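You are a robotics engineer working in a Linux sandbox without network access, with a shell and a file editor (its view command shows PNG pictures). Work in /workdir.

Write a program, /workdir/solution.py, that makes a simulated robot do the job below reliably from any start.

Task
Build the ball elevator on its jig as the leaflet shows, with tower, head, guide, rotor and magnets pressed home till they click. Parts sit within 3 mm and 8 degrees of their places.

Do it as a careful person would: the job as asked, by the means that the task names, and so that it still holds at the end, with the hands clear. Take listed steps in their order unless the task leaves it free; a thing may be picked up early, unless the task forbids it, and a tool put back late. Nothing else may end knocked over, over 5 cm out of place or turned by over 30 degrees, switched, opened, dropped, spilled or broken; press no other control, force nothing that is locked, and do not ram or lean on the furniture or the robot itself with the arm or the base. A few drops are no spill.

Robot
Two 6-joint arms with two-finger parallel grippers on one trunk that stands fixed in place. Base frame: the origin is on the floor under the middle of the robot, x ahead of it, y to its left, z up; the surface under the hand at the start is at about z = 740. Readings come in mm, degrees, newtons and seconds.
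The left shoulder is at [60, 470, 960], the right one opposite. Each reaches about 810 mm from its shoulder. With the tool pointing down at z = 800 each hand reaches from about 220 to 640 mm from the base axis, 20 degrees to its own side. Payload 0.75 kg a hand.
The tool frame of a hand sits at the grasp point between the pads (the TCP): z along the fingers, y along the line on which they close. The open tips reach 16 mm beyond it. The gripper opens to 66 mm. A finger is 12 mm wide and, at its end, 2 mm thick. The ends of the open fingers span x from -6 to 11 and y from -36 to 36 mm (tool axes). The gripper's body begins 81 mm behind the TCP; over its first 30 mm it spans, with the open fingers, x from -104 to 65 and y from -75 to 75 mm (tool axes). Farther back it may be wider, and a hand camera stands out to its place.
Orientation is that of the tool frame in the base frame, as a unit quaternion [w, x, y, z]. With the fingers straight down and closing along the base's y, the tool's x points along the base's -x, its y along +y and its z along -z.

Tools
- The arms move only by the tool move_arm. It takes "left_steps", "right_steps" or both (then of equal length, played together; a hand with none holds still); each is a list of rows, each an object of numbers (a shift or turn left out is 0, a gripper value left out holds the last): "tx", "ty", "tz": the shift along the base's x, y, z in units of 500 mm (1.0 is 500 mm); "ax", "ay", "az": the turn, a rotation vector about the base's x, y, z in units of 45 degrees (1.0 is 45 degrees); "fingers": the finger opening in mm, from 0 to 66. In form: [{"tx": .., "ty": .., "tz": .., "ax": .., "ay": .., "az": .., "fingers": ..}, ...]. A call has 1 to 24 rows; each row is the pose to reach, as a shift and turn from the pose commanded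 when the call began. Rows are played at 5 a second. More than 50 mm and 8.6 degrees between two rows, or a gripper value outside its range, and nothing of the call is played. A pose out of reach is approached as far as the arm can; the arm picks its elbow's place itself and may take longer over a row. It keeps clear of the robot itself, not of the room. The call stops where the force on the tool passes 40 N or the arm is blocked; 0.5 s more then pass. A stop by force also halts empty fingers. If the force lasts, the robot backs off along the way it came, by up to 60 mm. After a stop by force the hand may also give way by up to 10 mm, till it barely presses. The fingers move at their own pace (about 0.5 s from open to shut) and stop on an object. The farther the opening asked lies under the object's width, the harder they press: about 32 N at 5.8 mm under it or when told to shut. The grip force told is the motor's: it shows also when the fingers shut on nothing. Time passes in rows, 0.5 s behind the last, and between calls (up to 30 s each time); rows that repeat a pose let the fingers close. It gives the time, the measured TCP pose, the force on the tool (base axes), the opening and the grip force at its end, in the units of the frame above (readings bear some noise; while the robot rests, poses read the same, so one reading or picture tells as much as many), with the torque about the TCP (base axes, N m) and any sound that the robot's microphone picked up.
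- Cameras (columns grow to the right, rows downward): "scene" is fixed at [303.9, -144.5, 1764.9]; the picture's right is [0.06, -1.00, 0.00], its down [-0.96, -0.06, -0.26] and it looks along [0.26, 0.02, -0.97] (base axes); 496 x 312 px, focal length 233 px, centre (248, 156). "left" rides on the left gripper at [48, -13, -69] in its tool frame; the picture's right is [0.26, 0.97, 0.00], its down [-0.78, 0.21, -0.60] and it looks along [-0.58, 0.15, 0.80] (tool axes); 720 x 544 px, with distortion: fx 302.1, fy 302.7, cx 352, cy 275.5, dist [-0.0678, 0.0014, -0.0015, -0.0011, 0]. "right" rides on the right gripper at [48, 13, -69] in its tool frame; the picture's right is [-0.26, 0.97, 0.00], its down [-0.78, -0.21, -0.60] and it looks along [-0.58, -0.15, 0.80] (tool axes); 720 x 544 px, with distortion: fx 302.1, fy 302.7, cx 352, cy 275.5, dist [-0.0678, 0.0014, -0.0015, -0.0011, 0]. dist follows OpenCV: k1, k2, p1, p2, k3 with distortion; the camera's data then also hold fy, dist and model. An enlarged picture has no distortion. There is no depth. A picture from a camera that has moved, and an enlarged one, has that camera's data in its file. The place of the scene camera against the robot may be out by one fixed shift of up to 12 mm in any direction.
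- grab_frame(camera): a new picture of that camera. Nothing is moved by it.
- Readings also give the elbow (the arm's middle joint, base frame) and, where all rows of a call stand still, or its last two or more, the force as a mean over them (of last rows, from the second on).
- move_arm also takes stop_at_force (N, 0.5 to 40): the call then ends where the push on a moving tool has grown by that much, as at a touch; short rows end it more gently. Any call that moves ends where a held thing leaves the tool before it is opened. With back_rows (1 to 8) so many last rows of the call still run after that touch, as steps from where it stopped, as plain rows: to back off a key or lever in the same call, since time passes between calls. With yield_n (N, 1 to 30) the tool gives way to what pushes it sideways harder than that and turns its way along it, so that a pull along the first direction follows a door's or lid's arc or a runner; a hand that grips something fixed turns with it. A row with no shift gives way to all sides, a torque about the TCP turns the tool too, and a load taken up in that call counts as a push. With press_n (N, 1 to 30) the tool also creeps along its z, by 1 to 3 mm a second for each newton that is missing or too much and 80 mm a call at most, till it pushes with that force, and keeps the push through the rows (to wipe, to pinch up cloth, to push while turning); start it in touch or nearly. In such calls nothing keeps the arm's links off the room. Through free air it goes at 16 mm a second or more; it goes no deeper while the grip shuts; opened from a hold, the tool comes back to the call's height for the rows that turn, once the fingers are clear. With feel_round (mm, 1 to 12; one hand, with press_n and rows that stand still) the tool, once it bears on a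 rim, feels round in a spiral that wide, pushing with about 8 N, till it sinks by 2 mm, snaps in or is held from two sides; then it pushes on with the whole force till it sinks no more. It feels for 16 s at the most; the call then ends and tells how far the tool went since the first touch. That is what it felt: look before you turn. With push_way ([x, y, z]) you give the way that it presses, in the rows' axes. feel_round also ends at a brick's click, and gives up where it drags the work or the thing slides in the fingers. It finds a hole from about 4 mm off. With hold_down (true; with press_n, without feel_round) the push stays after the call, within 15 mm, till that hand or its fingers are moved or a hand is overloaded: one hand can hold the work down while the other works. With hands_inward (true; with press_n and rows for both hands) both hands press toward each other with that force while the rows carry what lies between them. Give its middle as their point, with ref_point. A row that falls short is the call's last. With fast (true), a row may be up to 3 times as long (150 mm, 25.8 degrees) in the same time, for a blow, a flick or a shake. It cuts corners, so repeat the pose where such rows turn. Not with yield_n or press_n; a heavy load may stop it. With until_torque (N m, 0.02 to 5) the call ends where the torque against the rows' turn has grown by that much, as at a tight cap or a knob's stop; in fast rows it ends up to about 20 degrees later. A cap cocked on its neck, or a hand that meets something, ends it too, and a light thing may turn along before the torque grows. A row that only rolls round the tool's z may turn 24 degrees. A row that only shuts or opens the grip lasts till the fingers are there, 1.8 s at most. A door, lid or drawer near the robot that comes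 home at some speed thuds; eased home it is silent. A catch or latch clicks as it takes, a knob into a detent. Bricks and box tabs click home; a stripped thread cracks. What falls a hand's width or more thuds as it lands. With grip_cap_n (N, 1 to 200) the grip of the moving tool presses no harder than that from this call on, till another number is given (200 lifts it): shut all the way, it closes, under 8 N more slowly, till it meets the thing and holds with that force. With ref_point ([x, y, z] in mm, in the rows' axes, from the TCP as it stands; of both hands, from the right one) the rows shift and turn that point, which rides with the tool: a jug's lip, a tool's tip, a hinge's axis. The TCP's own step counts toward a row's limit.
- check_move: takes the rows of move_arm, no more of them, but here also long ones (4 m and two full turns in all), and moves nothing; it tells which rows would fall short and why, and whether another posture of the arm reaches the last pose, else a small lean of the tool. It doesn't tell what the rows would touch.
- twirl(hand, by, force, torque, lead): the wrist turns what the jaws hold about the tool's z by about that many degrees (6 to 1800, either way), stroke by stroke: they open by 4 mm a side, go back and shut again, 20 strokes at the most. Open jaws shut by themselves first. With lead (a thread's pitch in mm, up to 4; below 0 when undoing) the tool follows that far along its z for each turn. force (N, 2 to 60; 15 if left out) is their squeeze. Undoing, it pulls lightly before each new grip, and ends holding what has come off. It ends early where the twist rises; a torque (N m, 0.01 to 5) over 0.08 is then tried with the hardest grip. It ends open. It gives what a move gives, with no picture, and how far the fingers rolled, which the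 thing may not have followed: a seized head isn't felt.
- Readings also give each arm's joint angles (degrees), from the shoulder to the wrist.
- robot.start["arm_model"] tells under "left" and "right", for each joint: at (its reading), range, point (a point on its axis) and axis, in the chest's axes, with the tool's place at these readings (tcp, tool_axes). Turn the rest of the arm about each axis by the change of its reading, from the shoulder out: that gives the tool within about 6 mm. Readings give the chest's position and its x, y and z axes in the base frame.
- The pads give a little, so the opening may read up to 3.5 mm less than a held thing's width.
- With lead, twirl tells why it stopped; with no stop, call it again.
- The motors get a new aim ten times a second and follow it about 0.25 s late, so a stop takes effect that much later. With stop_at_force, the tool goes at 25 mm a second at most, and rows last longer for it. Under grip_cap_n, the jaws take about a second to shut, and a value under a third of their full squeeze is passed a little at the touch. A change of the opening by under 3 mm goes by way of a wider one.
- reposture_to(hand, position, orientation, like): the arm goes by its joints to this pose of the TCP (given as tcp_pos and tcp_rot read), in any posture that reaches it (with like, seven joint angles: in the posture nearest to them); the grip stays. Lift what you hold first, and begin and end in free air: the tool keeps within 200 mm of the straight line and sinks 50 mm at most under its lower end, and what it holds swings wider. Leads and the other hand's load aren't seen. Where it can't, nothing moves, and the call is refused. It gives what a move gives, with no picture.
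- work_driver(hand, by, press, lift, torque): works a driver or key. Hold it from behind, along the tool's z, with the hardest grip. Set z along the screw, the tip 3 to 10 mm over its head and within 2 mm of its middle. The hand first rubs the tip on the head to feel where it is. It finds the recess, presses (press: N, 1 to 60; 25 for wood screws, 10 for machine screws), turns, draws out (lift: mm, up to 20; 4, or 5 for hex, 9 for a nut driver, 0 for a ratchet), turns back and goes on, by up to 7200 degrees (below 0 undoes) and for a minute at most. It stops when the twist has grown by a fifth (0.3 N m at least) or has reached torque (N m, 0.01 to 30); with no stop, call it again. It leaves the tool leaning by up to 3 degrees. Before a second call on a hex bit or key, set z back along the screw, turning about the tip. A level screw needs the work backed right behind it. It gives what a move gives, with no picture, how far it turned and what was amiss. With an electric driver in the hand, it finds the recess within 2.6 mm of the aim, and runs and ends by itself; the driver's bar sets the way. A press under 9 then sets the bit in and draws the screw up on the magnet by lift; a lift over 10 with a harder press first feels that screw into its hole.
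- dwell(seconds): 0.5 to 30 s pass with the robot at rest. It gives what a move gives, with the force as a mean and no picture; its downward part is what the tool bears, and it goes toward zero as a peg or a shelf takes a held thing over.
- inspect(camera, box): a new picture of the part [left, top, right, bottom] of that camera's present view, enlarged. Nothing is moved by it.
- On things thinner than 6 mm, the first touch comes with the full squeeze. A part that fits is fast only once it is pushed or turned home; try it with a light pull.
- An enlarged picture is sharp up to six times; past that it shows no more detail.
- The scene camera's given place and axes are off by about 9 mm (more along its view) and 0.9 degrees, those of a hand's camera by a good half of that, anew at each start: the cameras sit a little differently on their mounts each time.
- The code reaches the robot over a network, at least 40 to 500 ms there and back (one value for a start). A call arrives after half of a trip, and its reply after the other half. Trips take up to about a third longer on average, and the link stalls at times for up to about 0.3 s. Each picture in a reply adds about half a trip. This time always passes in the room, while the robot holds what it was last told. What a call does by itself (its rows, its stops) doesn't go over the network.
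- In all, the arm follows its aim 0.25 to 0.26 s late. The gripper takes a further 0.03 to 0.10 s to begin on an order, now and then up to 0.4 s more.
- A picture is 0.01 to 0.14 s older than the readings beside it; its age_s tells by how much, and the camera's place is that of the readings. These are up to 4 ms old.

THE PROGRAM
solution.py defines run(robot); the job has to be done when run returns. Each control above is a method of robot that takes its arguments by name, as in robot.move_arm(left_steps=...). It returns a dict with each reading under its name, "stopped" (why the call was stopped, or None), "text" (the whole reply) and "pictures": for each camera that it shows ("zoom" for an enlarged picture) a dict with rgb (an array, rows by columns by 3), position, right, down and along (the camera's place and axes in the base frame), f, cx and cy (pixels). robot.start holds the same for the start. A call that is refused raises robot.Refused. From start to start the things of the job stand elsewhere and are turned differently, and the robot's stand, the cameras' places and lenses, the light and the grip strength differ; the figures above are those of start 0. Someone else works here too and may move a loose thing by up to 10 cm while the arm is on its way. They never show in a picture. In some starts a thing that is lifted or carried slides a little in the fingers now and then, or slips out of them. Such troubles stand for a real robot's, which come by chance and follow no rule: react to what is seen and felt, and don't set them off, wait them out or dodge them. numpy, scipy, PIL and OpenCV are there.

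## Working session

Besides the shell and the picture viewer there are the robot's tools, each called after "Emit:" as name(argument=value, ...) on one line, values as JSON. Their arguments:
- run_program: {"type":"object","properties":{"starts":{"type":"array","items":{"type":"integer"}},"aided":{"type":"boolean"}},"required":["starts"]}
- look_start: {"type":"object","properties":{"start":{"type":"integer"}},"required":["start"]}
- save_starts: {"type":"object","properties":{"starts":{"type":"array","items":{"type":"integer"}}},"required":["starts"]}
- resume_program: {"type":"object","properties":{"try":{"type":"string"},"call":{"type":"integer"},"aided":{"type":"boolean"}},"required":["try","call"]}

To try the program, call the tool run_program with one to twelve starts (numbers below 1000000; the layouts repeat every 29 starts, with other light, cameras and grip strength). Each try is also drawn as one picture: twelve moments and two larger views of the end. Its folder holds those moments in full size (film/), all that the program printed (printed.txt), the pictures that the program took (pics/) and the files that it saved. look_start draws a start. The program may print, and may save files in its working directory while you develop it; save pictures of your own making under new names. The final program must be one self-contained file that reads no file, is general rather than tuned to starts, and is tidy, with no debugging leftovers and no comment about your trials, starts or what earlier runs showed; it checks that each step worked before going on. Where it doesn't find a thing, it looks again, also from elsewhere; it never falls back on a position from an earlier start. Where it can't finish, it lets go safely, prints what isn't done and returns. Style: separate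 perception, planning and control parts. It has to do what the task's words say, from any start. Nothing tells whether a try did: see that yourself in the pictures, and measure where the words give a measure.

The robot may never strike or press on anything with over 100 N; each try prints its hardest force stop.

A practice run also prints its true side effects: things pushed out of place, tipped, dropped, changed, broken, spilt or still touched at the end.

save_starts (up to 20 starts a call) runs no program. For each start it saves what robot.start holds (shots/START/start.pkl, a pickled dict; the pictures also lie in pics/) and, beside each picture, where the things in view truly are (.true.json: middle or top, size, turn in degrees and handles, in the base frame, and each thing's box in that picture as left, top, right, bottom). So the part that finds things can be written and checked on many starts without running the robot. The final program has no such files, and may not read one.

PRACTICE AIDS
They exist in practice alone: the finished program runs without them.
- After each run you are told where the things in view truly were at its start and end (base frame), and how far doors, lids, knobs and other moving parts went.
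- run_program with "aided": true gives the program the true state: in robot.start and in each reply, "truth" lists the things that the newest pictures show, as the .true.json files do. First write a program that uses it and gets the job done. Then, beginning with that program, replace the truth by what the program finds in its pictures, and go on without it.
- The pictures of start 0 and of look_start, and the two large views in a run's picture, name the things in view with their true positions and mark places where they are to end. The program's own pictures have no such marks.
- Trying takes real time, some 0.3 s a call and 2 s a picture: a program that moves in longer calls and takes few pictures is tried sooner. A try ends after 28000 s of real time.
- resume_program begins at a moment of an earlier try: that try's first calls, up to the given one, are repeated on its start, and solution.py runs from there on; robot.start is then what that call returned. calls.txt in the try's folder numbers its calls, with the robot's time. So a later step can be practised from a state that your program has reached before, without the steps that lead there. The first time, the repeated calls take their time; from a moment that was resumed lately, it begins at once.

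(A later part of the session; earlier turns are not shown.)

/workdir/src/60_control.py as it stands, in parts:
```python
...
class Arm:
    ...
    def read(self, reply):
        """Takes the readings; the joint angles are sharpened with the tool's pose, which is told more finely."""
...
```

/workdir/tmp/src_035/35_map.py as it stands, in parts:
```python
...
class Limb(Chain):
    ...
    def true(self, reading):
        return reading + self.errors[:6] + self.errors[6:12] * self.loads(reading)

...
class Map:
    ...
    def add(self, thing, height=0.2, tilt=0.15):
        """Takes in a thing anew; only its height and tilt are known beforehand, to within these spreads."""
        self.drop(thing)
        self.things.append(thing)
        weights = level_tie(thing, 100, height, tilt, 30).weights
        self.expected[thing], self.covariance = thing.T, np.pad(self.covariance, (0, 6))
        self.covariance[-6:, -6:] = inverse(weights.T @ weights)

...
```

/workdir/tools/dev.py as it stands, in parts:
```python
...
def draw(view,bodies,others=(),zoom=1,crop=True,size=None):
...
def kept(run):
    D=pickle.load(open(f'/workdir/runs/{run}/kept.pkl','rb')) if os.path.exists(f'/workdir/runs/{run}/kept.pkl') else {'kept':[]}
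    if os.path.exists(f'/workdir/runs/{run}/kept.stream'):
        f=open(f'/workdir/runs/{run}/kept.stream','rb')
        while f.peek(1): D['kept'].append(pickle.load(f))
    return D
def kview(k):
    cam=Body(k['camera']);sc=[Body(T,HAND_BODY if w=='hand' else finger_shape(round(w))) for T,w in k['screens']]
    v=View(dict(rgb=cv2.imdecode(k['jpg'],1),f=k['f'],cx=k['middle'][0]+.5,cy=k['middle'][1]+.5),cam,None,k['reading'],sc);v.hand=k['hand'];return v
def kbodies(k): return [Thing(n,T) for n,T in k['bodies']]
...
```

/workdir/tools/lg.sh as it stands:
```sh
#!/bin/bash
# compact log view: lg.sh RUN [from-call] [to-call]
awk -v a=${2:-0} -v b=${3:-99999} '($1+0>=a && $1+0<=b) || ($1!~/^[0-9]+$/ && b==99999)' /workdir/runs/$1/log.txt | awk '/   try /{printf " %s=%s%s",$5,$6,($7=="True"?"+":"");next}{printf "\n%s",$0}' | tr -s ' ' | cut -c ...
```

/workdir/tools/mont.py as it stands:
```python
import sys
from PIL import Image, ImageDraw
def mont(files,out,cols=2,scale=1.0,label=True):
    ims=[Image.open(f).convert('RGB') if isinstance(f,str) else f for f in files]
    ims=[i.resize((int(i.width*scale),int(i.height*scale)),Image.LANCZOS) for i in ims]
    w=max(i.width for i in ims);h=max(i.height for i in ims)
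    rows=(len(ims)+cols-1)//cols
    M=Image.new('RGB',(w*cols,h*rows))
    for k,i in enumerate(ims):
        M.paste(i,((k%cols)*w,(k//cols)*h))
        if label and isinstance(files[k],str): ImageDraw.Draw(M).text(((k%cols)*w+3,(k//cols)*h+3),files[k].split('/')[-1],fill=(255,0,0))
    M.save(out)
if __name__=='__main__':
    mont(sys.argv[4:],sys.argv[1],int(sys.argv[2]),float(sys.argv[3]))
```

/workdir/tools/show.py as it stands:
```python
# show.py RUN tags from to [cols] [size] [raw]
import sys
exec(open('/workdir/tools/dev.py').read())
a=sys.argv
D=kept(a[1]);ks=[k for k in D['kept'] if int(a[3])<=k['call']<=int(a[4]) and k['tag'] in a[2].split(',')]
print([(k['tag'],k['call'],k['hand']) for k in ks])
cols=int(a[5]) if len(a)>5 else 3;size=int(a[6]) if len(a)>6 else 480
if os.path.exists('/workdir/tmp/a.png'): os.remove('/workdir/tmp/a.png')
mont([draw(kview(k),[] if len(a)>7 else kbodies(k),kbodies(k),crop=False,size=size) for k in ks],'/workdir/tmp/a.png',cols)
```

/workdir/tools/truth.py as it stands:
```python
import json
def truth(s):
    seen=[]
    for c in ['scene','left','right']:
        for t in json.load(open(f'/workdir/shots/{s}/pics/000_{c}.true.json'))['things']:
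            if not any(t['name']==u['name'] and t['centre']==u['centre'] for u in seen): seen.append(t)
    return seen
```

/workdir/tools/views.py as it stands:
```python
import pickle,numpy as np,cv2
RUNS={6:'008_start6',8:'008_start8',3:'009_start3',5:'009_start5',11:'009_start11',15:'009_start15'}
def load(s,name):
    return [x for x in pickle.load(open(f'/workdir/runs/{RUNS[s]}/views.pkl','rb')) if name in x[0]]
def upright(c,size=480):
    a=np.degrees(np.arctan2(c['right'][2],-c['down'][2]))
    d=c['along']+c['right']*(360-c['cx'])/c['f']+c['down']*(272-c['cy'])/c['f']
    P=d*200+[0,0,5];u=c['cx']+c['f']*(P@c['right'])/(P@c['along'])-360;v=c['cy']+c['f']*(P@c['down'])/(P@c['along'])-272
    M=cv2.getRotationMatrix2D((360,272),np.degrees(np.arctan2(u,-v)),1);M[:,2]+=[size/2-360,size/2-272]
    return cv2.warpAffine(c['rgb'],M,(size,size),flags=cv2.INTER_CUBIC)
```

View /workdir/tmp/a.png

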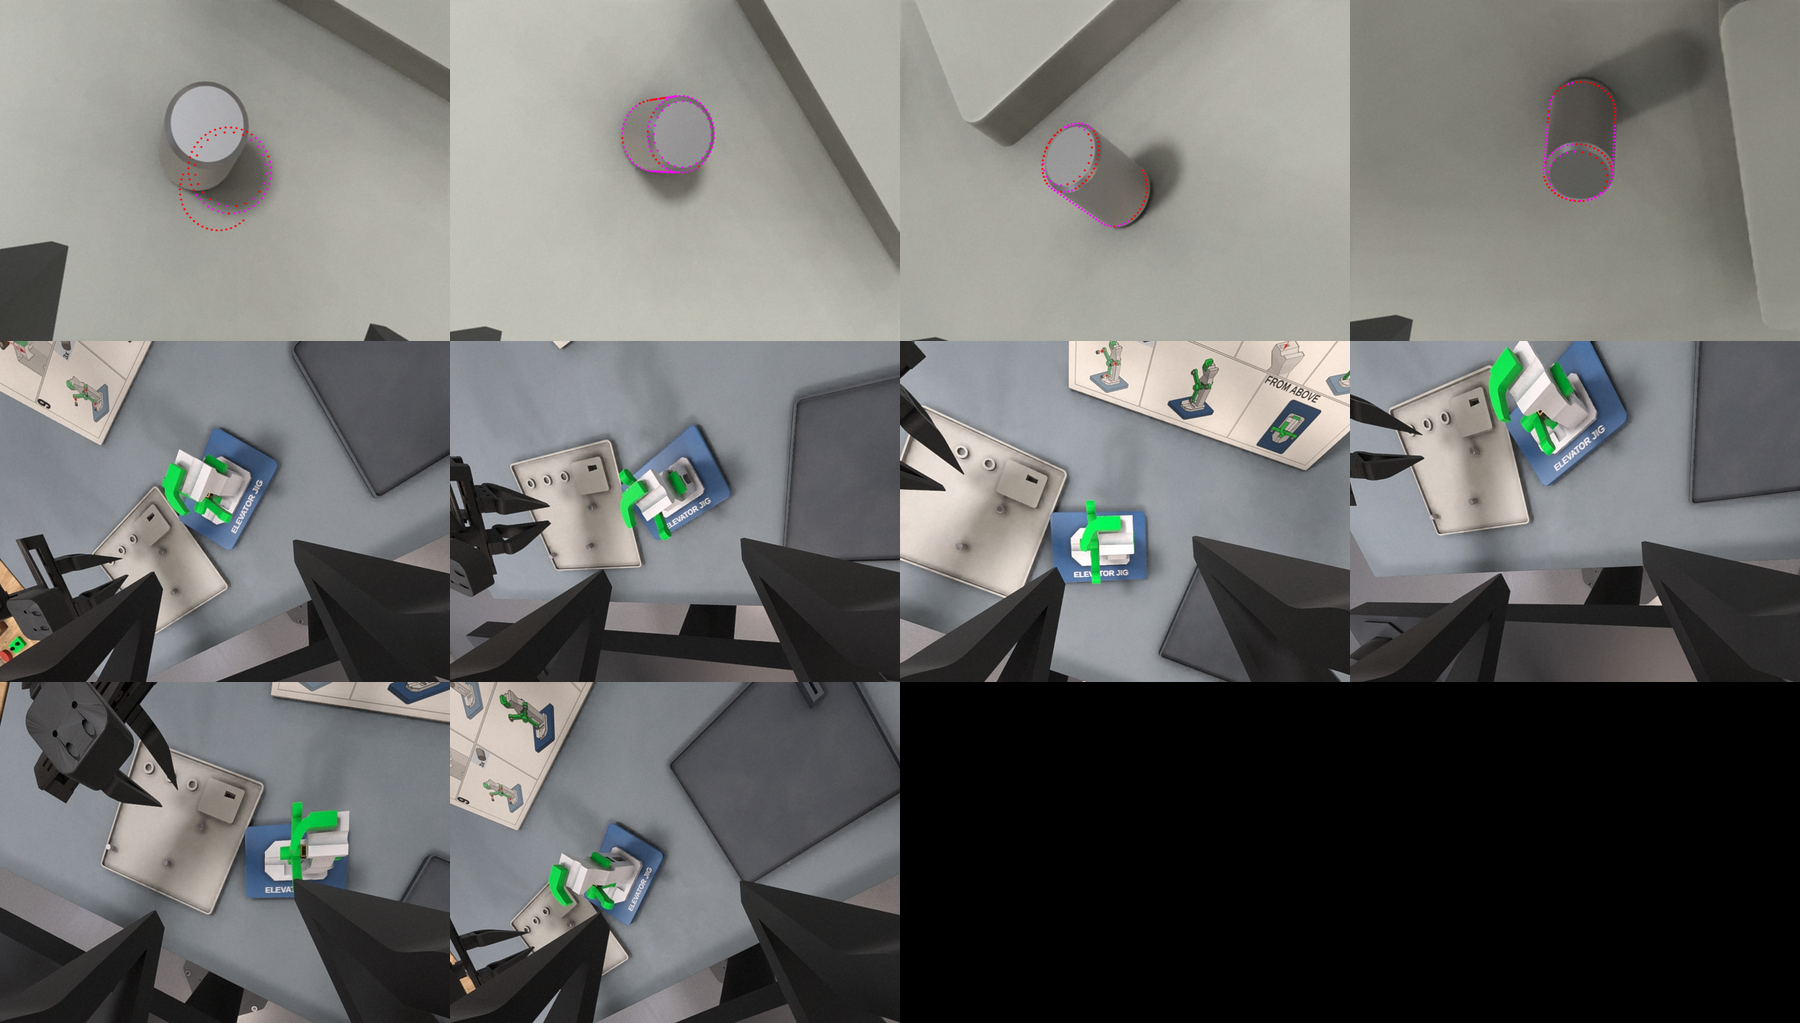

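```bash
cd /workdir; export OMP_NUM_THREADS=1; grep -h "glance magnet\|gripped magnet" runs/042_*/log.txt | tr -s ' ' | cut -c1-90; python3 - <<'E'
import json,glob
S=set()
for f in glob.glob('/workdir/shots/*/pics/*.true.json'):
    d=json.load(open(f)); d=d if isinstance(d,list) else d.get('things',d)
    for t in d:
        if 'magnet' in t['name'] or 'rotor' in t['name']: S.add((t['name'],str(t.get('size'))))
print(S)
E
W=420 tools/lg.sh 042_start7 838 912 | grep -v "route\|SAVED\|glance"; W=420 tools/lg.sh 042_start12 895 964 | grep -v "route\|SAVED\|glance"
```

```text
 849 1416 121 glance magnet 0.28 [-1.59 -0.66 -0.06] 0.00
 899 1479 135 glance magnet 0.92 [-0.07 -0.08 1.23] 0.05
 902 1483 135 glance magnet 0.78 [ 0.08 -0.08 -0.22] 0.00
 908 1493 135 gripped magnet 8.40 10 [-0.29 0.25 0.51 0.19 -0.04 0.13]
 990 1613 150 gripped magnet 8.40 10 [-1.31 0.12 0.04 -0.13 -0.27 0.03]
1009 1650 155 glance magnet 0.81 [-0.37 -0.04 0.68] 0.01
1013 1656 155 glance magnet 0.87 [ 0.05 -0.22 0.05] 0.03
1017 1662 155 gripped magnet 8.40 10 [ 0.13 0.05 0.76 -0.07 -0.07 -0.02]
 848 1498 120 glance magnet 0.92 [-3.2 1.74 2.26] 0.24
 852 1505 120 glance magnet 0.91 [-0.5 0.11 -0.14] 0.10
 857 1513 120 gripped magnet 0.00 10 [ 0.98 -1.15 -0.15 0.08 0.16 -0.21]
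 881 1572 128 glance magnet 0.01 [-3.62 2.52 -0.71] 0.00
1004 1709 112 glance magnet 0.83 [0.07 0.38 0.56] 0.04
1007 1713 112 glance magnet 0.70 [-0.32 -0.31 0.16] 0.04
1012 1722 112 gripped magnet 8.60 10 [ 0. 0.38 -0.12 -0.11 -0.07 -0.12]
 959 1440 110 glance magnet 0.98 [ 0.42 -0.23 0.8 ] 0.05
 962 1444 110 glance magnet 0.92 [0.11 0.27 0.1 ] 0.04
 966 1449 110 gripped magnet 8.70 10 [ 1.22 0.53 -0.46 -0.18 0.08 -0.22]
1027 1536 120 glance magnet 0.92 [ 0.72 -0.25 0.57] 0.04
1031 1541 120 glance magnet 0.91 [-0.18 0.16 -0.13] 0.06
1036 1549 120 gripped magnet 8.40 10 [ 0.01 0.38 0.33 -0.12 0.11 -0.1 ]
1110 1674 142 glance magnet 0.74 [ 0.75 -0.1 0.59] 0.04
1113 1678 142 glance magnet 0.91 [ 0.02 -0.15 -0.22] 0.03
1118 1685 142 gripped magnet 8.70 10 [ 1.04 -0.53 -0.71 0.06 0.16 0.07]
 841 1424 134 glance magnet 0.76 [0.33 0.52 0.94] 0.18
 844 1428 134 glance magnet 0.78 [ 0.09 -0.1 0.3 ] 0.04
 848 1434 134 gripped magnet 8.40 10 [ 0.74 0.81 -0.26 -0.17 0.2 0.12]
{('three-armed rotor', '[87.0, 98.0, 23.0]'), ('rotor parts tray', '[220.0, 220.0, 13.0]'), ('rod magnet', '[10.0, 10.0, 15.0]')}

 838 1414 132 audit 4 rot 93 z-0.3 0.3/1 gui 86 z-0.3 0.5/1 mot -1 z-1.1 1.2/6 cov 86 z-0.6 0.7/1 foo 83 z0.1 0.4/1 hea 77 z1.3 1.4/6 tow 77 z0.2 0.3/1
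 838 1414 134 PICK magnet left [-0.64 0. -0.77] [0. 1. 0.] 10
 848 1434 134 gripped magnet 8.40 10 [ 0.74 0.81 -0.26 -0.17 0.2 0.12] q=37/83
 850 1436 135 hold magnet 8.40 [-0.8 -0.1 0.4 0. -0.1 0.1] q=80/83
 855 1445 135 line up 0.82 [ 0. -0.7 0.1] q=66/85
 858 1450 135 hold magnet 8.40 [0. 0.1 0.2 0.1 1.5 0. ]
 861 1450 136 line up 0.82 [ 0.1 -0.9 0.1] [ 0.4 0.1 -0.1 0.1 -1.7 -0. ] ma2=77 ma0=28 ma1=68
 861 1450 136 STEADY tower 1.38 [-0.87 0. -0.5 ] [ 0. 0. 36.]
 865 1458 137 line up 0.82 [-0.6 0.1 -0.1] t=-.1,-.1,1.0
 869 1463 138 line up 0.87 [-0.6 0. -0.2] t=-.1,.9,-.3
 873 1470 138 gripped tower 41.40 42 [-0.12 -1.2 0.28 0.11 -0.06 0.06] q=66/66
 877 1471 139 line up 0.83 [ 0. -0.8 0.2] t=-1.5,-1.2,-.5 t=.5,1.0,.1 t=-.0,-.1,.4 e=-.0,.3,-.9 e=.1,-.2,-2.5 q=36/81
 883 1481 139 hold magnet 8.40 [ 0.1 -0.1 -0.3 0.1 0.2 0.1]
 885 1481 139 line up 0.80 [-0.2 -0.5 -0.1] 0N=3.0/2.6/0.2 0N=2.6/1.6/0.3 2N=2.1/0.8/0.3 2N=1.8/0.5/0.3 4N=1.1/0.7/0.3 4N=0.7/1.1/0.3 5N=-0.3/1.7/0.4 5N=-1.1/2.3/0.4 5N=-3.4/3.4/-0.2 q=85/82
 898 1493 140 line up 0.81 [ 0. -0.9 0.1] 
 898 1493 140 FED magnet [-1.1 -3.2 -3.8 2.2 0.3 0.2] 4 0N=-5.0/1.7/0.4 q=36/82
 901 1497 140 hold magnet 8.40 [ 0.3 -0.1 -0.5 0.3 -0.8 0.3]
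 903 1497 141 line up 0.79 [-0.2 -0.8 0. ] 
 903 1497 141 FED magnet [-0.6 0.6 -2.6 -1.5 -0.1 -0.1] 4 0N=-3.9/2.2/0.2 q=36/77
 906 1500 141 hold magnet 8.40 [ 0.8 -0.4 -1.5 0.3 -0.7 0.4]
 908 1500 141 line up 0.78 [-0.1 -0.8 -0.1] 
 908 1500 141 FED magnet [-0.7 0.9 -2.1 -0.3 -1.1 0.7] 4


 895 1467 133 audit 2 mot -1 z0.1 0.5/2 rot 98 z0.1 0.2/1 gui 83 z-0.1 0.3/1 cov 90 z-0.0 0.6/1 foo 81 z-0.1 0.3/1 tow 86 z0.1 0.2/0 hea 79 z0.2 0.3/0
 895 1467 135 PICK magnet left [-0.34 0. -0.94] [0. 1. 0.] 10
 908 1493 135 gripped magnet 8.40 10 [-0.29 0.25 0.51 0.19 -0.04 0.13] q=36/88
 910 1495 136 hold magnet 8.40 [-0.8 -0.3 0.2 -0.1 0. -0.1] q=94/0
 915 1506 137 line up 0.79 [ 0.3 -0.2 0.3] q=89/89
 921 1510 138 line up 0.81 [-0.4 -0.6 -0.2] [-0.1 0.1 -0.1 0.1 0.1 0. ] ma2=76 ma0=54 ma1=93
 921 1510 138 STEADY tower 1.38 [-0.87 0. -0.5 ] [ 0. 0. 36.]
 925 1519 138 line up 0.88 [-0. 0.5 0.3] t=-2.1,.6,1.4 t=.4,.3,.2
 930 1525 139 line up 0.89 [-0.6 0.5 0.5] t=.2,-.4,.1
 934 1532 139 gripped tower 41.20 42 [-0.63 -0.18 -0.1 -0.05 0.05 0.02] q=36/94
 936 1534 141 hold magnet 8.40 [ 0.1 -0. -0.1 0.1 0. 0.2]
 938 1534 141 line up 0.79 [-0.4 -0.5 0.4] t=-1.2,.3,.1 t=.5,.1,.1 e=-1.1,-.7,-.2 e=-.2,-.5,-2.1 q=93/0
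 945 1542 142 line up 0.76 [-0.2 -0.7 0.2] 0N=1.9/0.6/0.0 0N=0.9/0.2/0.1 0N=0.1/0.6/0.1 0N=0.1/0.8/0.2 >>=SNAP 2N=-1.0/0.7/0.2 2N=-1.3/0.8/0.2 4N=-2.1/1.5/0.1 q=36/77
 954 1552 143 hold magnet 8.40 [ 1.4 -0.5 -2.1 -1.1 9.9 -0.4]
 956 1552 143 line up 0.75 [-0. -0.3 -0.1] 
 956 1552 143 FED magnet [-3.8 -1.8 -0.1 1.6 10. 2.1] 3
 964 1571 145 audit 3 mot -1 z-0.2 0.3/3 rot 97 z-0.1 0.2/1 gui 76 z-0.1 0.3/1 cov 91 z-0.2 0.6/1 mag 72 z0.1 0.1/3 foo 82 z-0.0 0.4/1 tow 83 z0.2 0.3/1 hea 77 z0.5 0.5/1
 964 1571 147 PRESS magnet [3.72 7.84]
 964 1571 147 STEADY tower 1.38 [-0.87 0. -0.5 ] [ 0. 0. 36.]
```

```bash
cd /workdir; export OMP_NUM_THREADS=1; timeout 100 python3 tools/show.py 042_start2 glance,pin 845 888 3 450; cp tmp/a.png tmp/b.png; timeout 100 python3 tools/show.py 042_start7 line 861 898 3 520; grep "pinpoint magnet" runs/042_start2/log.txt
```

```text
[('glance', 848, 'left'), ('glance', 852, 'left'), ('glance', 881, 'left'), ('pin', 888, 'left'), ('pin', 888, 'left'), ('pin', 888, 'left')]
[('line', 861, 'left'), ('line', 861, 'left'), ('line', 861, 'right'), ('line', 865, 'right'), ('line', 865, 'right'), ('line', 869, 'right'), ('line', 869, 'right'), ('line', 877, 'left'), ('line', 877, 'left'), ('line', 885, 'left'), ('line', 885, 'left'), ('line', 898, 'left'), ('line', 898, 'left')]
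 124   268   37 pinpoint magnet 0.86 [0.2, 0.15] [591.37  39.64 740.  ] rise -1.04
 143   305   42 pinpoint magnet 0.84 [0.2, 0.15] [553.42   4.98 740.  ] rise -0.59
 164   352   47 pinpoint magnet 0.91 [0.2, 0.15] [297.28 -32.37 740.  ] rise -0.71
 888  1587  132 pinpoint magnet 0.01 [5.0, 20.0] [580.29  49.02 758.8 ] rise 0.00
 905  1624  134 pinpoint magnet 0.88 [0.2, 0.15] [649.62 -11.21 745.03] rise -0.88
```

View /workdir/tmp/b.png

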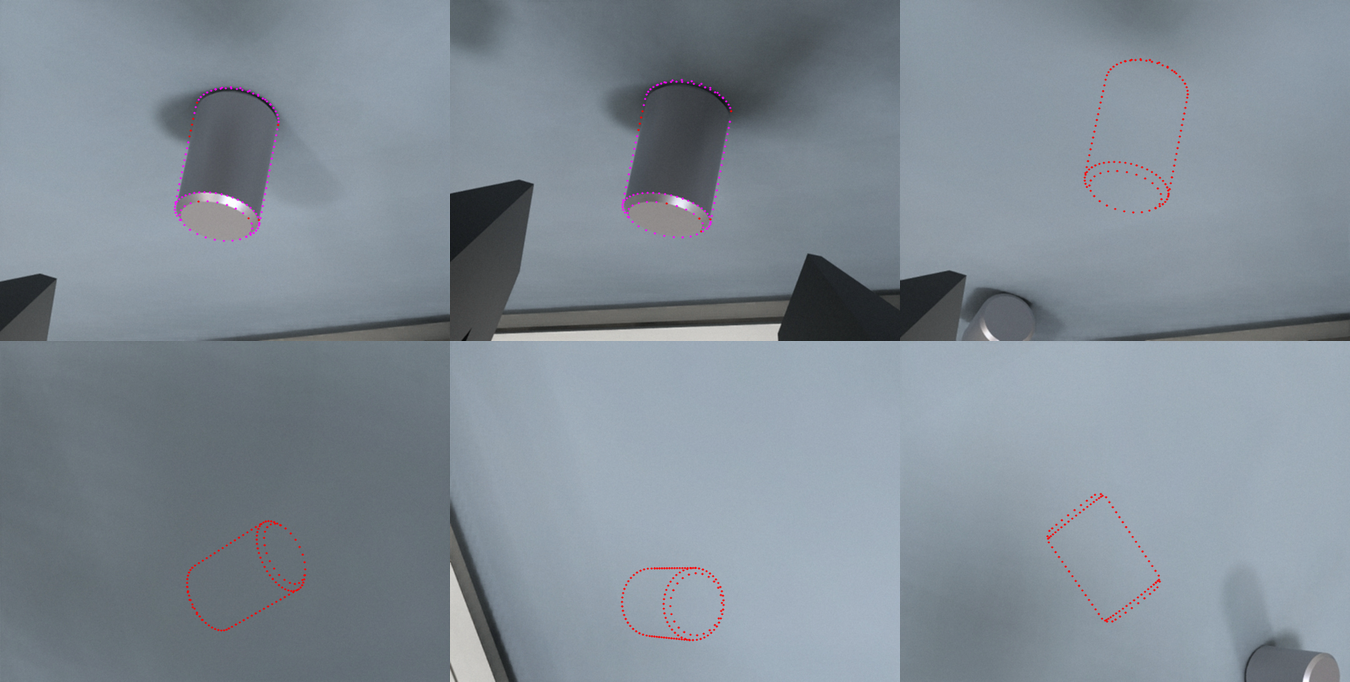

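View /workdir/tmp/a.png

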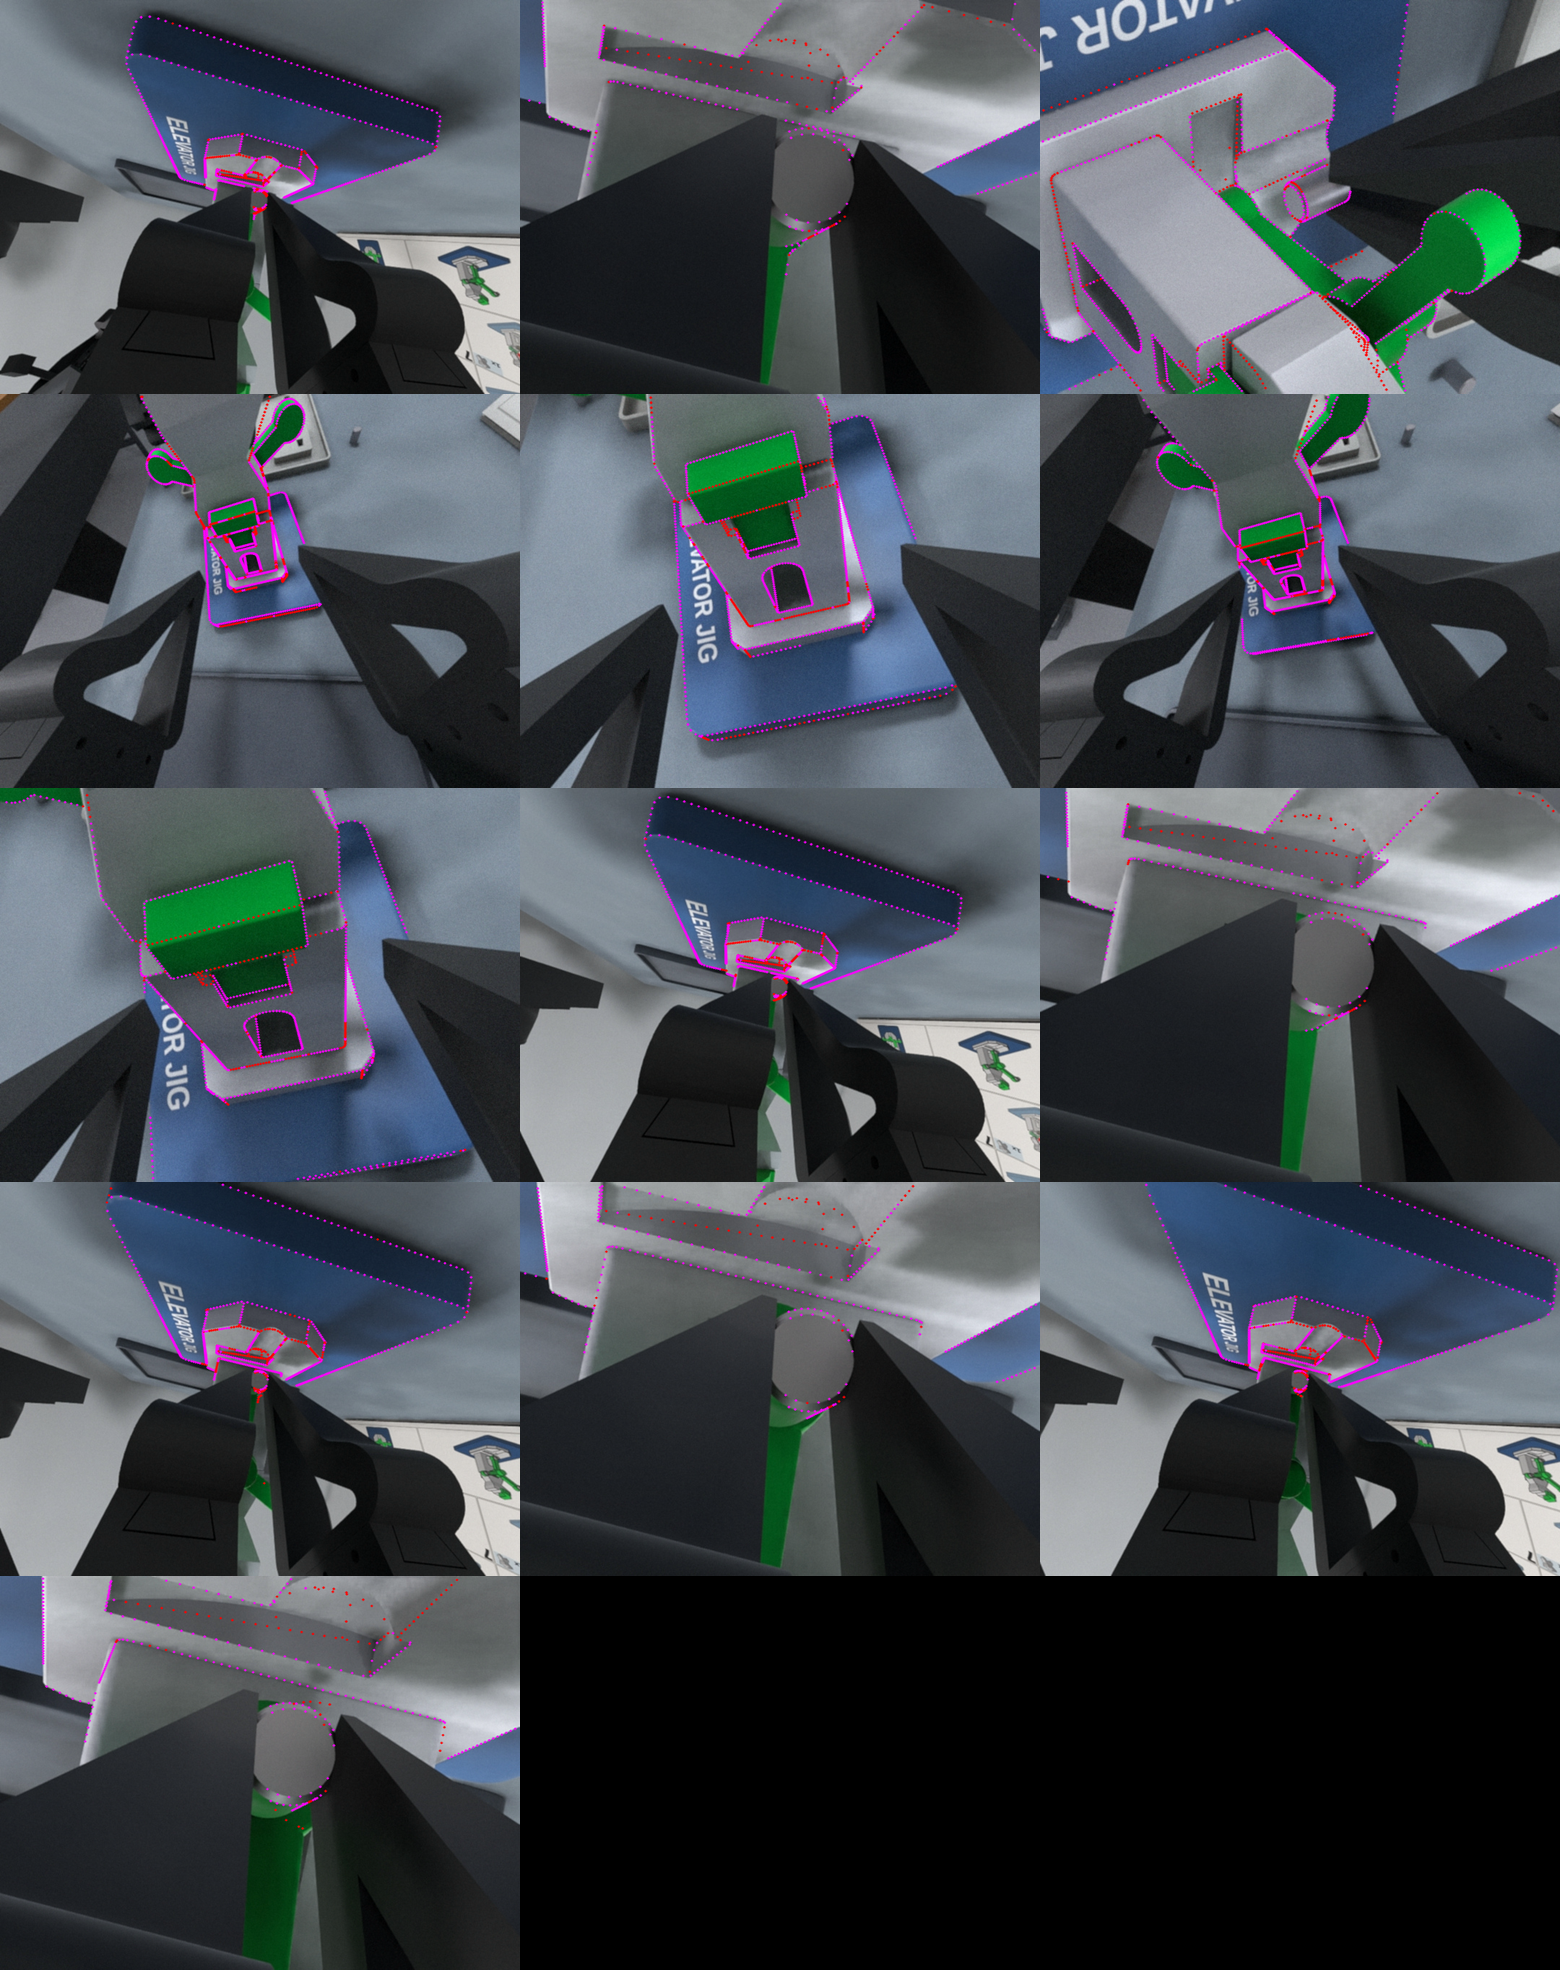

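```bash
cd /workdir; export OMP_NUM_THREADS=1; for s in 0 1 2 3 5 7 12 16; do echo -n "$s: "; grep "try >>" runs/042_start$s/log.txt | awk '{printf "%s:%s ",$1,$6}'; echo; done; grep -h "try >>" runs/0[23]*/log.txt | awk '{print $6}' | sort | uniq -c; sed -n 655,682p runs/042_start12/calls.txt | cut -c1-150; ls runs/042_start12 | head -8; W=500 tools/lg.sh 042_start3 370 440 | grep -v "route\|SAVED\|glance"
```

```text
0: 336:SNAP 
1: 454:SNAP 683:SNAP 759:SNAP 761:POP 763:SNAP 830:SNAP 
2: 337:SNAP 554:POP 556:SNAP 606:SNAP 711:SNAP 831:SNAP 
3: 312:SNAP 387:POP 427:SNAP 828:SNAP 902:SNAP 986:SNAP 
5: 277:SNAP 719:SNAP 837:SNAP,POP 841:SNAP 940:SNAP 1009:SNAP 1078:SNAP 
7: 319:SNAP 512:SNAP 584:POP 585:SNAP 590:POP 591:SNAP 599:POP 605:SNAP 618:POP 623:SNAP 634:SNAP 824:SNAP 
12: 357:SNAP 574:SNAP 659:SNAP 661:POP 668:POP 669:SNAP 675:POP 839:SNAP 886:POP 887:SNAP 950:SNAP 1067:POP 1077:THUD 
16: 265:SNAP 
      6 POP
     14 SNAP
655 1105.8 s move_arm
656 1106.8 s move_arm
657 1107.9 s move_arm
658 1108.9 s move_arm
659 1110.0 s move_arm
660 1111.0 s move_arm
661 1112.1 s move_arm
662 1113.2 s move_arm
663 1113.3 s inspect
664 1113.6 s inspect
665 1113.8 s inspect
666 1114.0 s inspect
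667 1115.9 s move_arm
668 1117.0 s move_arm
669 1118.0 s move_arm
670 1118.2 s inspect
671 1118.5 s inspect
672 1118.7 s inspect
673 1118.9 s inspect
674 1120.5 s move_arm
675 1121.6 s move_arm
676 1122.6 s move_arm
677 1122.8 s inspect
678 1123.0 s inspect
679 1123.2 s inspect
680 1123.5 s inspect
681 1125.6 s move_arm
682 1127.7 s move_arm
calls.txt
film
film.png
kept.pkl
kept.stream
log.txt
moves.pkl
pics
 q=71/72
 373 718 71 line up 0.88 [-0.1 -0.7 1.3] q=71/71
 379 724 72 line up 0.88 [-0.1 -0.6 0.9] [-0.2 0.1 -0.4 0. -0.1 1.7] co2=92 co0=90 co1=85 t=.2,-.3,-.8 e=.4,-.2,.2 e=1.1,.0,-2.6 0N=12.6/1.5 0N=7.9/2.3 0N=4.6/1.9 0N=0.7/1.0 >>=POP 0N=1.1/2.0 q=64/72
 389 739 72 hold cover 9.10 [ 0.6 0.1 -2.8 0.6 15.1 3. ]
 392 739 72 line up 0.82 [-0. -0.1 0.2] [ 1.7 -6.8 -1.6 -15.1 -3.2 1.7] co2=94 co0=92 co1=77
 392 739 72 FED cover [-0.2 0.5 0.4 0.8 0.2 -0.2] 0
 394 744 72 SETBACK a catch has let go
 405 768 73 jig at [441.71 -17.67] -95.39
 415 790 74 audit 0 cov 97 z-0.1 0.2/1 foo 90 z-0.1 0.4/0 tow 85 z0.2 0.5/0
 415 790 74 PRESS tower [1.24 1.17]
 419 796 75 line up 0.85 [-0.2 0.2 0.1] t=.8,-.5,1.1
 423 801 75 line up 0.83 [-0.3 -0. -0. ] t=-.7,-.7,.2 >>=SNAP
 427 809 75 gripped tower 41.30 42 [-0.41 0.7 -0.25 0.01 -0.02 0.23] 0N=-0.1/0.1 2N=-0.0/0.2 4N=-0.2/0.1 7N=-0.7/0.6 11N=-0.7/0.6 12N=-0.7/0.6
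 440 829 75 audit 1 cov 96 z-0.2 0.7/2 foo 82 z0.5 0.8/1 tow 83 z-0.1 0.1/0
 440 829 76 PICK motor right [-0.17 0. -0.98] [0. 1. 0.] 16.00
```

```bash
cd /workdir; for p in "1 660 691" "2 586 613" "3 805 835" "5 706 726" "7 495 519" "12 555 581"; do set -- $p; W=700 tools/lg.sh 042_start$1 $2 $3 | grep "N=" | sed 's/.*he1=[0-9]*//; s/ t=[^ ]*/ t/g'; done; echo; for s in 0 1 2 3 5 7 12 16; do W=900 tools/lg.sh 042_start$s | grep -o "[^ ]* [^ ]* >>=SNAP[^ ]* [0-9]*N=[^q]*" | tr '\n' '|' ; echo; done
```

```text
 t e=.3,-1.0,1.7 e=-.1,-.2,1.4 e=.1,-.3,1.1 t t t t t e=-1.1,1.1,.1 e=-1.1,1.8,.0 e=-1.4,2.1,-.1 t e=.4,.7,-1.4 e=.5,.7,-1.6 0N=5.8/0.8 2N=5.1/1.0 2N=4.9/0.9 4N=3.3/0.9 4N=2.0/0.9 >>=SNAP 4N=1.0/0.7 4N=0.1/0.6 4N=0.0/0.8 6N=0.0/0.5 q=69/82
 t e=.0,.2,.3 e=.5,.1,-.1 e=.4,.1,-.4 t t t t e=-1.8,.7,-.3 e=-1.4,.6,-.6 e=-.7,.6,-1.6 0N=5.7/0.9 2N=4.2/0.6 2N=3.2/0.4 2N=2.6/0.2 2N=2.4/0.1 4N=1.7/0.2 4N=1.6/0.3 >>=SNAP 7N=0.1/0.7 7N=0.0/0.7 9N=-0.1/0.1 q=79/80
 t t t e=.0,.1,.8 e=-.2,.5,-.1 e=-.5,.4,-.4 t e=.2,.4,.3 e=.1,.4,-.2 e=.2,.5,-1.3 t e=.6,.3,.5 e=.4,.3,-.3 e=.2,.4,-1.5 0N=6.2/0.5 2N=5.8/0.7 4N=4.4/0.6 4N=4.4/0.6 7N=3.9/0.5 7N=3.8/0.6 >>=SNAP 11N=0.4/0.6 10N=0.3/0.7 12N=0.0/0.6 q=85/86
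 t e=-.4,.3,-.3 e=-.3,.4,-1.3 e=-.3,.8,-2.5 0N=5.2/1.1 2N=4.8/1.0 4N=4.8/0.7 7N=4.3/0.6 7N=3.6/0.5 7N=3.3/0.5 >>=SNAP 11N=0.6/0.7 10N=0.6/0.6 12N=0.2/1.2 q=89/90
 t e=-.6,-.0,.1 e=-.6,.1,-.4 e=-.3,.2,-1.3 t e=.1,-.1,-.3 e=.2,-.1,-.6 e=.1,-.0,-1.9 0N=5.0/0.5 0N=5.0/0.7 2N=4.9/0.5 4N=4.7/0.6 7N=3.8/0.1 7N=3.6/0.0 >>=SNAP 11N=-0.1/0.2 10N=-0.2/0.1 12N=-0.3/0.3 q=81/81
 t t t e=-.0,-.1,.5 e=-.5,-.1,-.7 e=-.5,-.0,-.9 t e=-.3,-.0,.3 e=-.2,.1,-.1 e=-.9,-.1,-1.7 0N=5.9/1.1 2N=5.6/1.1 4N=5.3/0.8 7N=4.8/0.8 11N=3.6/0.8 11N=3.2/0.7 >>=SNAP 15N=0.0/0.4 14N=-0.1/0.3 15N=-0.2/0.3 q=83/89

1N=1.0/1.2 1N=0.6/1.1 >>=SNAP 3N=-0.3/1.0 3N=-0.3/1.0 5N=-0.4/1.0 |
2N=1.1/1.1 1N=0.9/1.2 >>=SNAP 3N=-0.2/0.8 3N=-0.2/0.8 5N=-0.2/0.6 |4N=3.3/0.9 4N=2.0/0.9 >>=SNAP 4N=1.0/0.7 4N=0.1/0.6 4N=0.0/0.8 6N=0.0/0.5 |0N=6.1/0.2 2N=0.5/1.5 >>=SNAP 1N=-0.4/1.1 1N=-0.4/0.9 >>=POP 3N=-0.8/0.4 3N=-0.8/0.4 >>=SNAP |0N=1.5/0.9/0.0 0N=1.2/0.9/0.0 >>=SNAP 2N=-0.5/0.3/-0.3 2N=-0.5/0.3/0.1 4N=-1.0/0.3/0.1 |
1N=0.7/0.8 1N=0.7/0.3 >>=SNAP 3N=0.0/0.4 3N=-0.0/0.3 5N=-0.1/0.3 |4N=1.7/0.2 4N=1.6/0.3 >>=SNAP 7N=0.1/0.7 7N=0.0/0.7 9N=-0.1/0.1 |2N=3.0/0.3 1N=3.1/0.5 >>=SNAP 3N=1.8/0.2 3N=1.7/0.2 5N=1.7/0.3 |0N=0.4/0.5/0.0 0N=0.1/0.8/0.0 >>=SNAP 2N=-1.0/0.8/0.1 2N=-0.9/0.8/0.1 4N=-1.0/1.2/0.2 |
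1N=1.2/0.8 1N=1.0/0.8 >>=SNAP 3N=0.1/0.4 3N=0.1/0.4 5N=-0.1/0.5 |7N=3.9/0.5 7N=3.8/0.6 >>=SNAP 11N=0.4/0.6 10N=0.3/0.7 12N=0.0/0.6 |2N=1.4/1.0 1N=0.9/0.9 >>=SNAP 3N=-0.4/0.3 3N=-0.5/0.2 5N=-0.5/0.2 |0N=3.6/0.5/0.0 0N=3.2/0.5/0.0 >>=SNAP 2N=1.5/0.6/-0.1 2N=1.6/0.9/0.0 4N=1.7/0.8/0.1 |
2N=1.1/1.2 2N=0.9/1.2 >>=SNAP 4N=0.4/1.1 6N=0.4/1.0 |7N=3.6/0.5 7N=3.3/0.5 >>=SNAP 11N=0.6/0.7 10N=0.6/0.6 12N=0.2/1.2 |1N=1.0/1.0 1N=0.9/0.7 >>=SNAP,POP 3N=-0.6/1.0 3N=-0.6/1.0 6N=-0.6/0.7 9N=-0.9/1.0 >>=SNAP |0N=1.6/0.8/0.3 0N=1.4/0.3/0.3 >>=SNAP 2N=0.6/0.4/0.4 2N=0.6/0.6/0.5 4N=0.7/0.7/0.7 |0N=0.6/0.3/0.1 0N=0.3/0.6/0.3 >>=SNAP 2N=-1.3/0.5/0.2 2N=-1.7/0.5/0.3 4N=-2.8/0.9/0.2 |0N=2.2/3.5/0.2 0N=1.4/3.5/0.2 >>=SNAP 0N=0.5/3.3/0.3 0N=0.2/3.0/0.5 2N=-0.6/2.3/0.9 |
2N=1.3/0.6 2N=1.2/0.9 >>=SNAP 4N=0.2/1.0 4N=0.1/1.0 6N=0.0/1.1 |7N=3.8/0.1 7N=3.6/0.0 >>=SNAP 11N=-0.1/0.2 10N=-0.2/0.1 12N=-0.3/0.3 |0N=2.2/0.1 0N=2.2/0.2 >>=SNAP 2N=0.8/1.0 2N=0.7/1.1 4N=0.6/0.9 |2N=0.9/1.7/-0.1 1N=0.4/1.0/-0.2 >>=SNAP 3N=-0.5/0.5/-0.3 3N=-0.4/0.4/-0.1 5N=-0.3/0.2/0.0 |
4N=0.4/0.6 3N=0.1/0.7 >>=SNAP 6N=-0.5/1.1 6N=-0.5/1.1 8N=-0.7/1.1 |11N=3.6/0.8 11N=3.2/0.7 >>=SNAP 15N=0.0/0.4 14N=-0.1/0.3 15N=-0.2/0.3 |0N=1.2/0.3 2N=1.0/0.2 >>=SNAP 4N=-0.5/0.2 4N=-0.5/0.3 >>=POP 6N=-0.7/0.5 |0N=1.9/0.4/0.0 0N=1.7/0.1/0.2 >>=SNAP 2N=-0.1/0.6/-0.0 2N=-0.2/0.6/0.1 4N=-0.1/0.6/0.3 |0N=0.1/0.6/0.1 0N=0.1/0.8/0.2 >>=SNAP 2N=-1.0/0.7/0.2 2N=-1.3/0.8/0.2 4N=-2.1/1.5/0.1 |
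2N=1.8/0.7 1N=1.6/0.8 >>=SNAP 3N=0.6/0.8 3N=0.5/0.8 5N=0.4/0.8 |
```

```bash
cd /workdir; export OMP_NUM_THREADS=1; cat > tmp/v.py <<'E'
exec(open('/workdir/tools/dev.py').read())
ims=[]
for run,c in (('042_start0',410),('042_start5',358),('042_start16',493)):
    ks=[k for k in kept(run)['kept'] if k['call']==c and k['tag']=='line']
    ims+=[draw(kview(k),kbodies(k),kbodies(k),crop=False,size=720) for k in ks[1:]]
mont(ims,'/workdir/tmp/a.png',2)
E
timeout 200 python3 tmp/v.py
```

```text
(no output)
```

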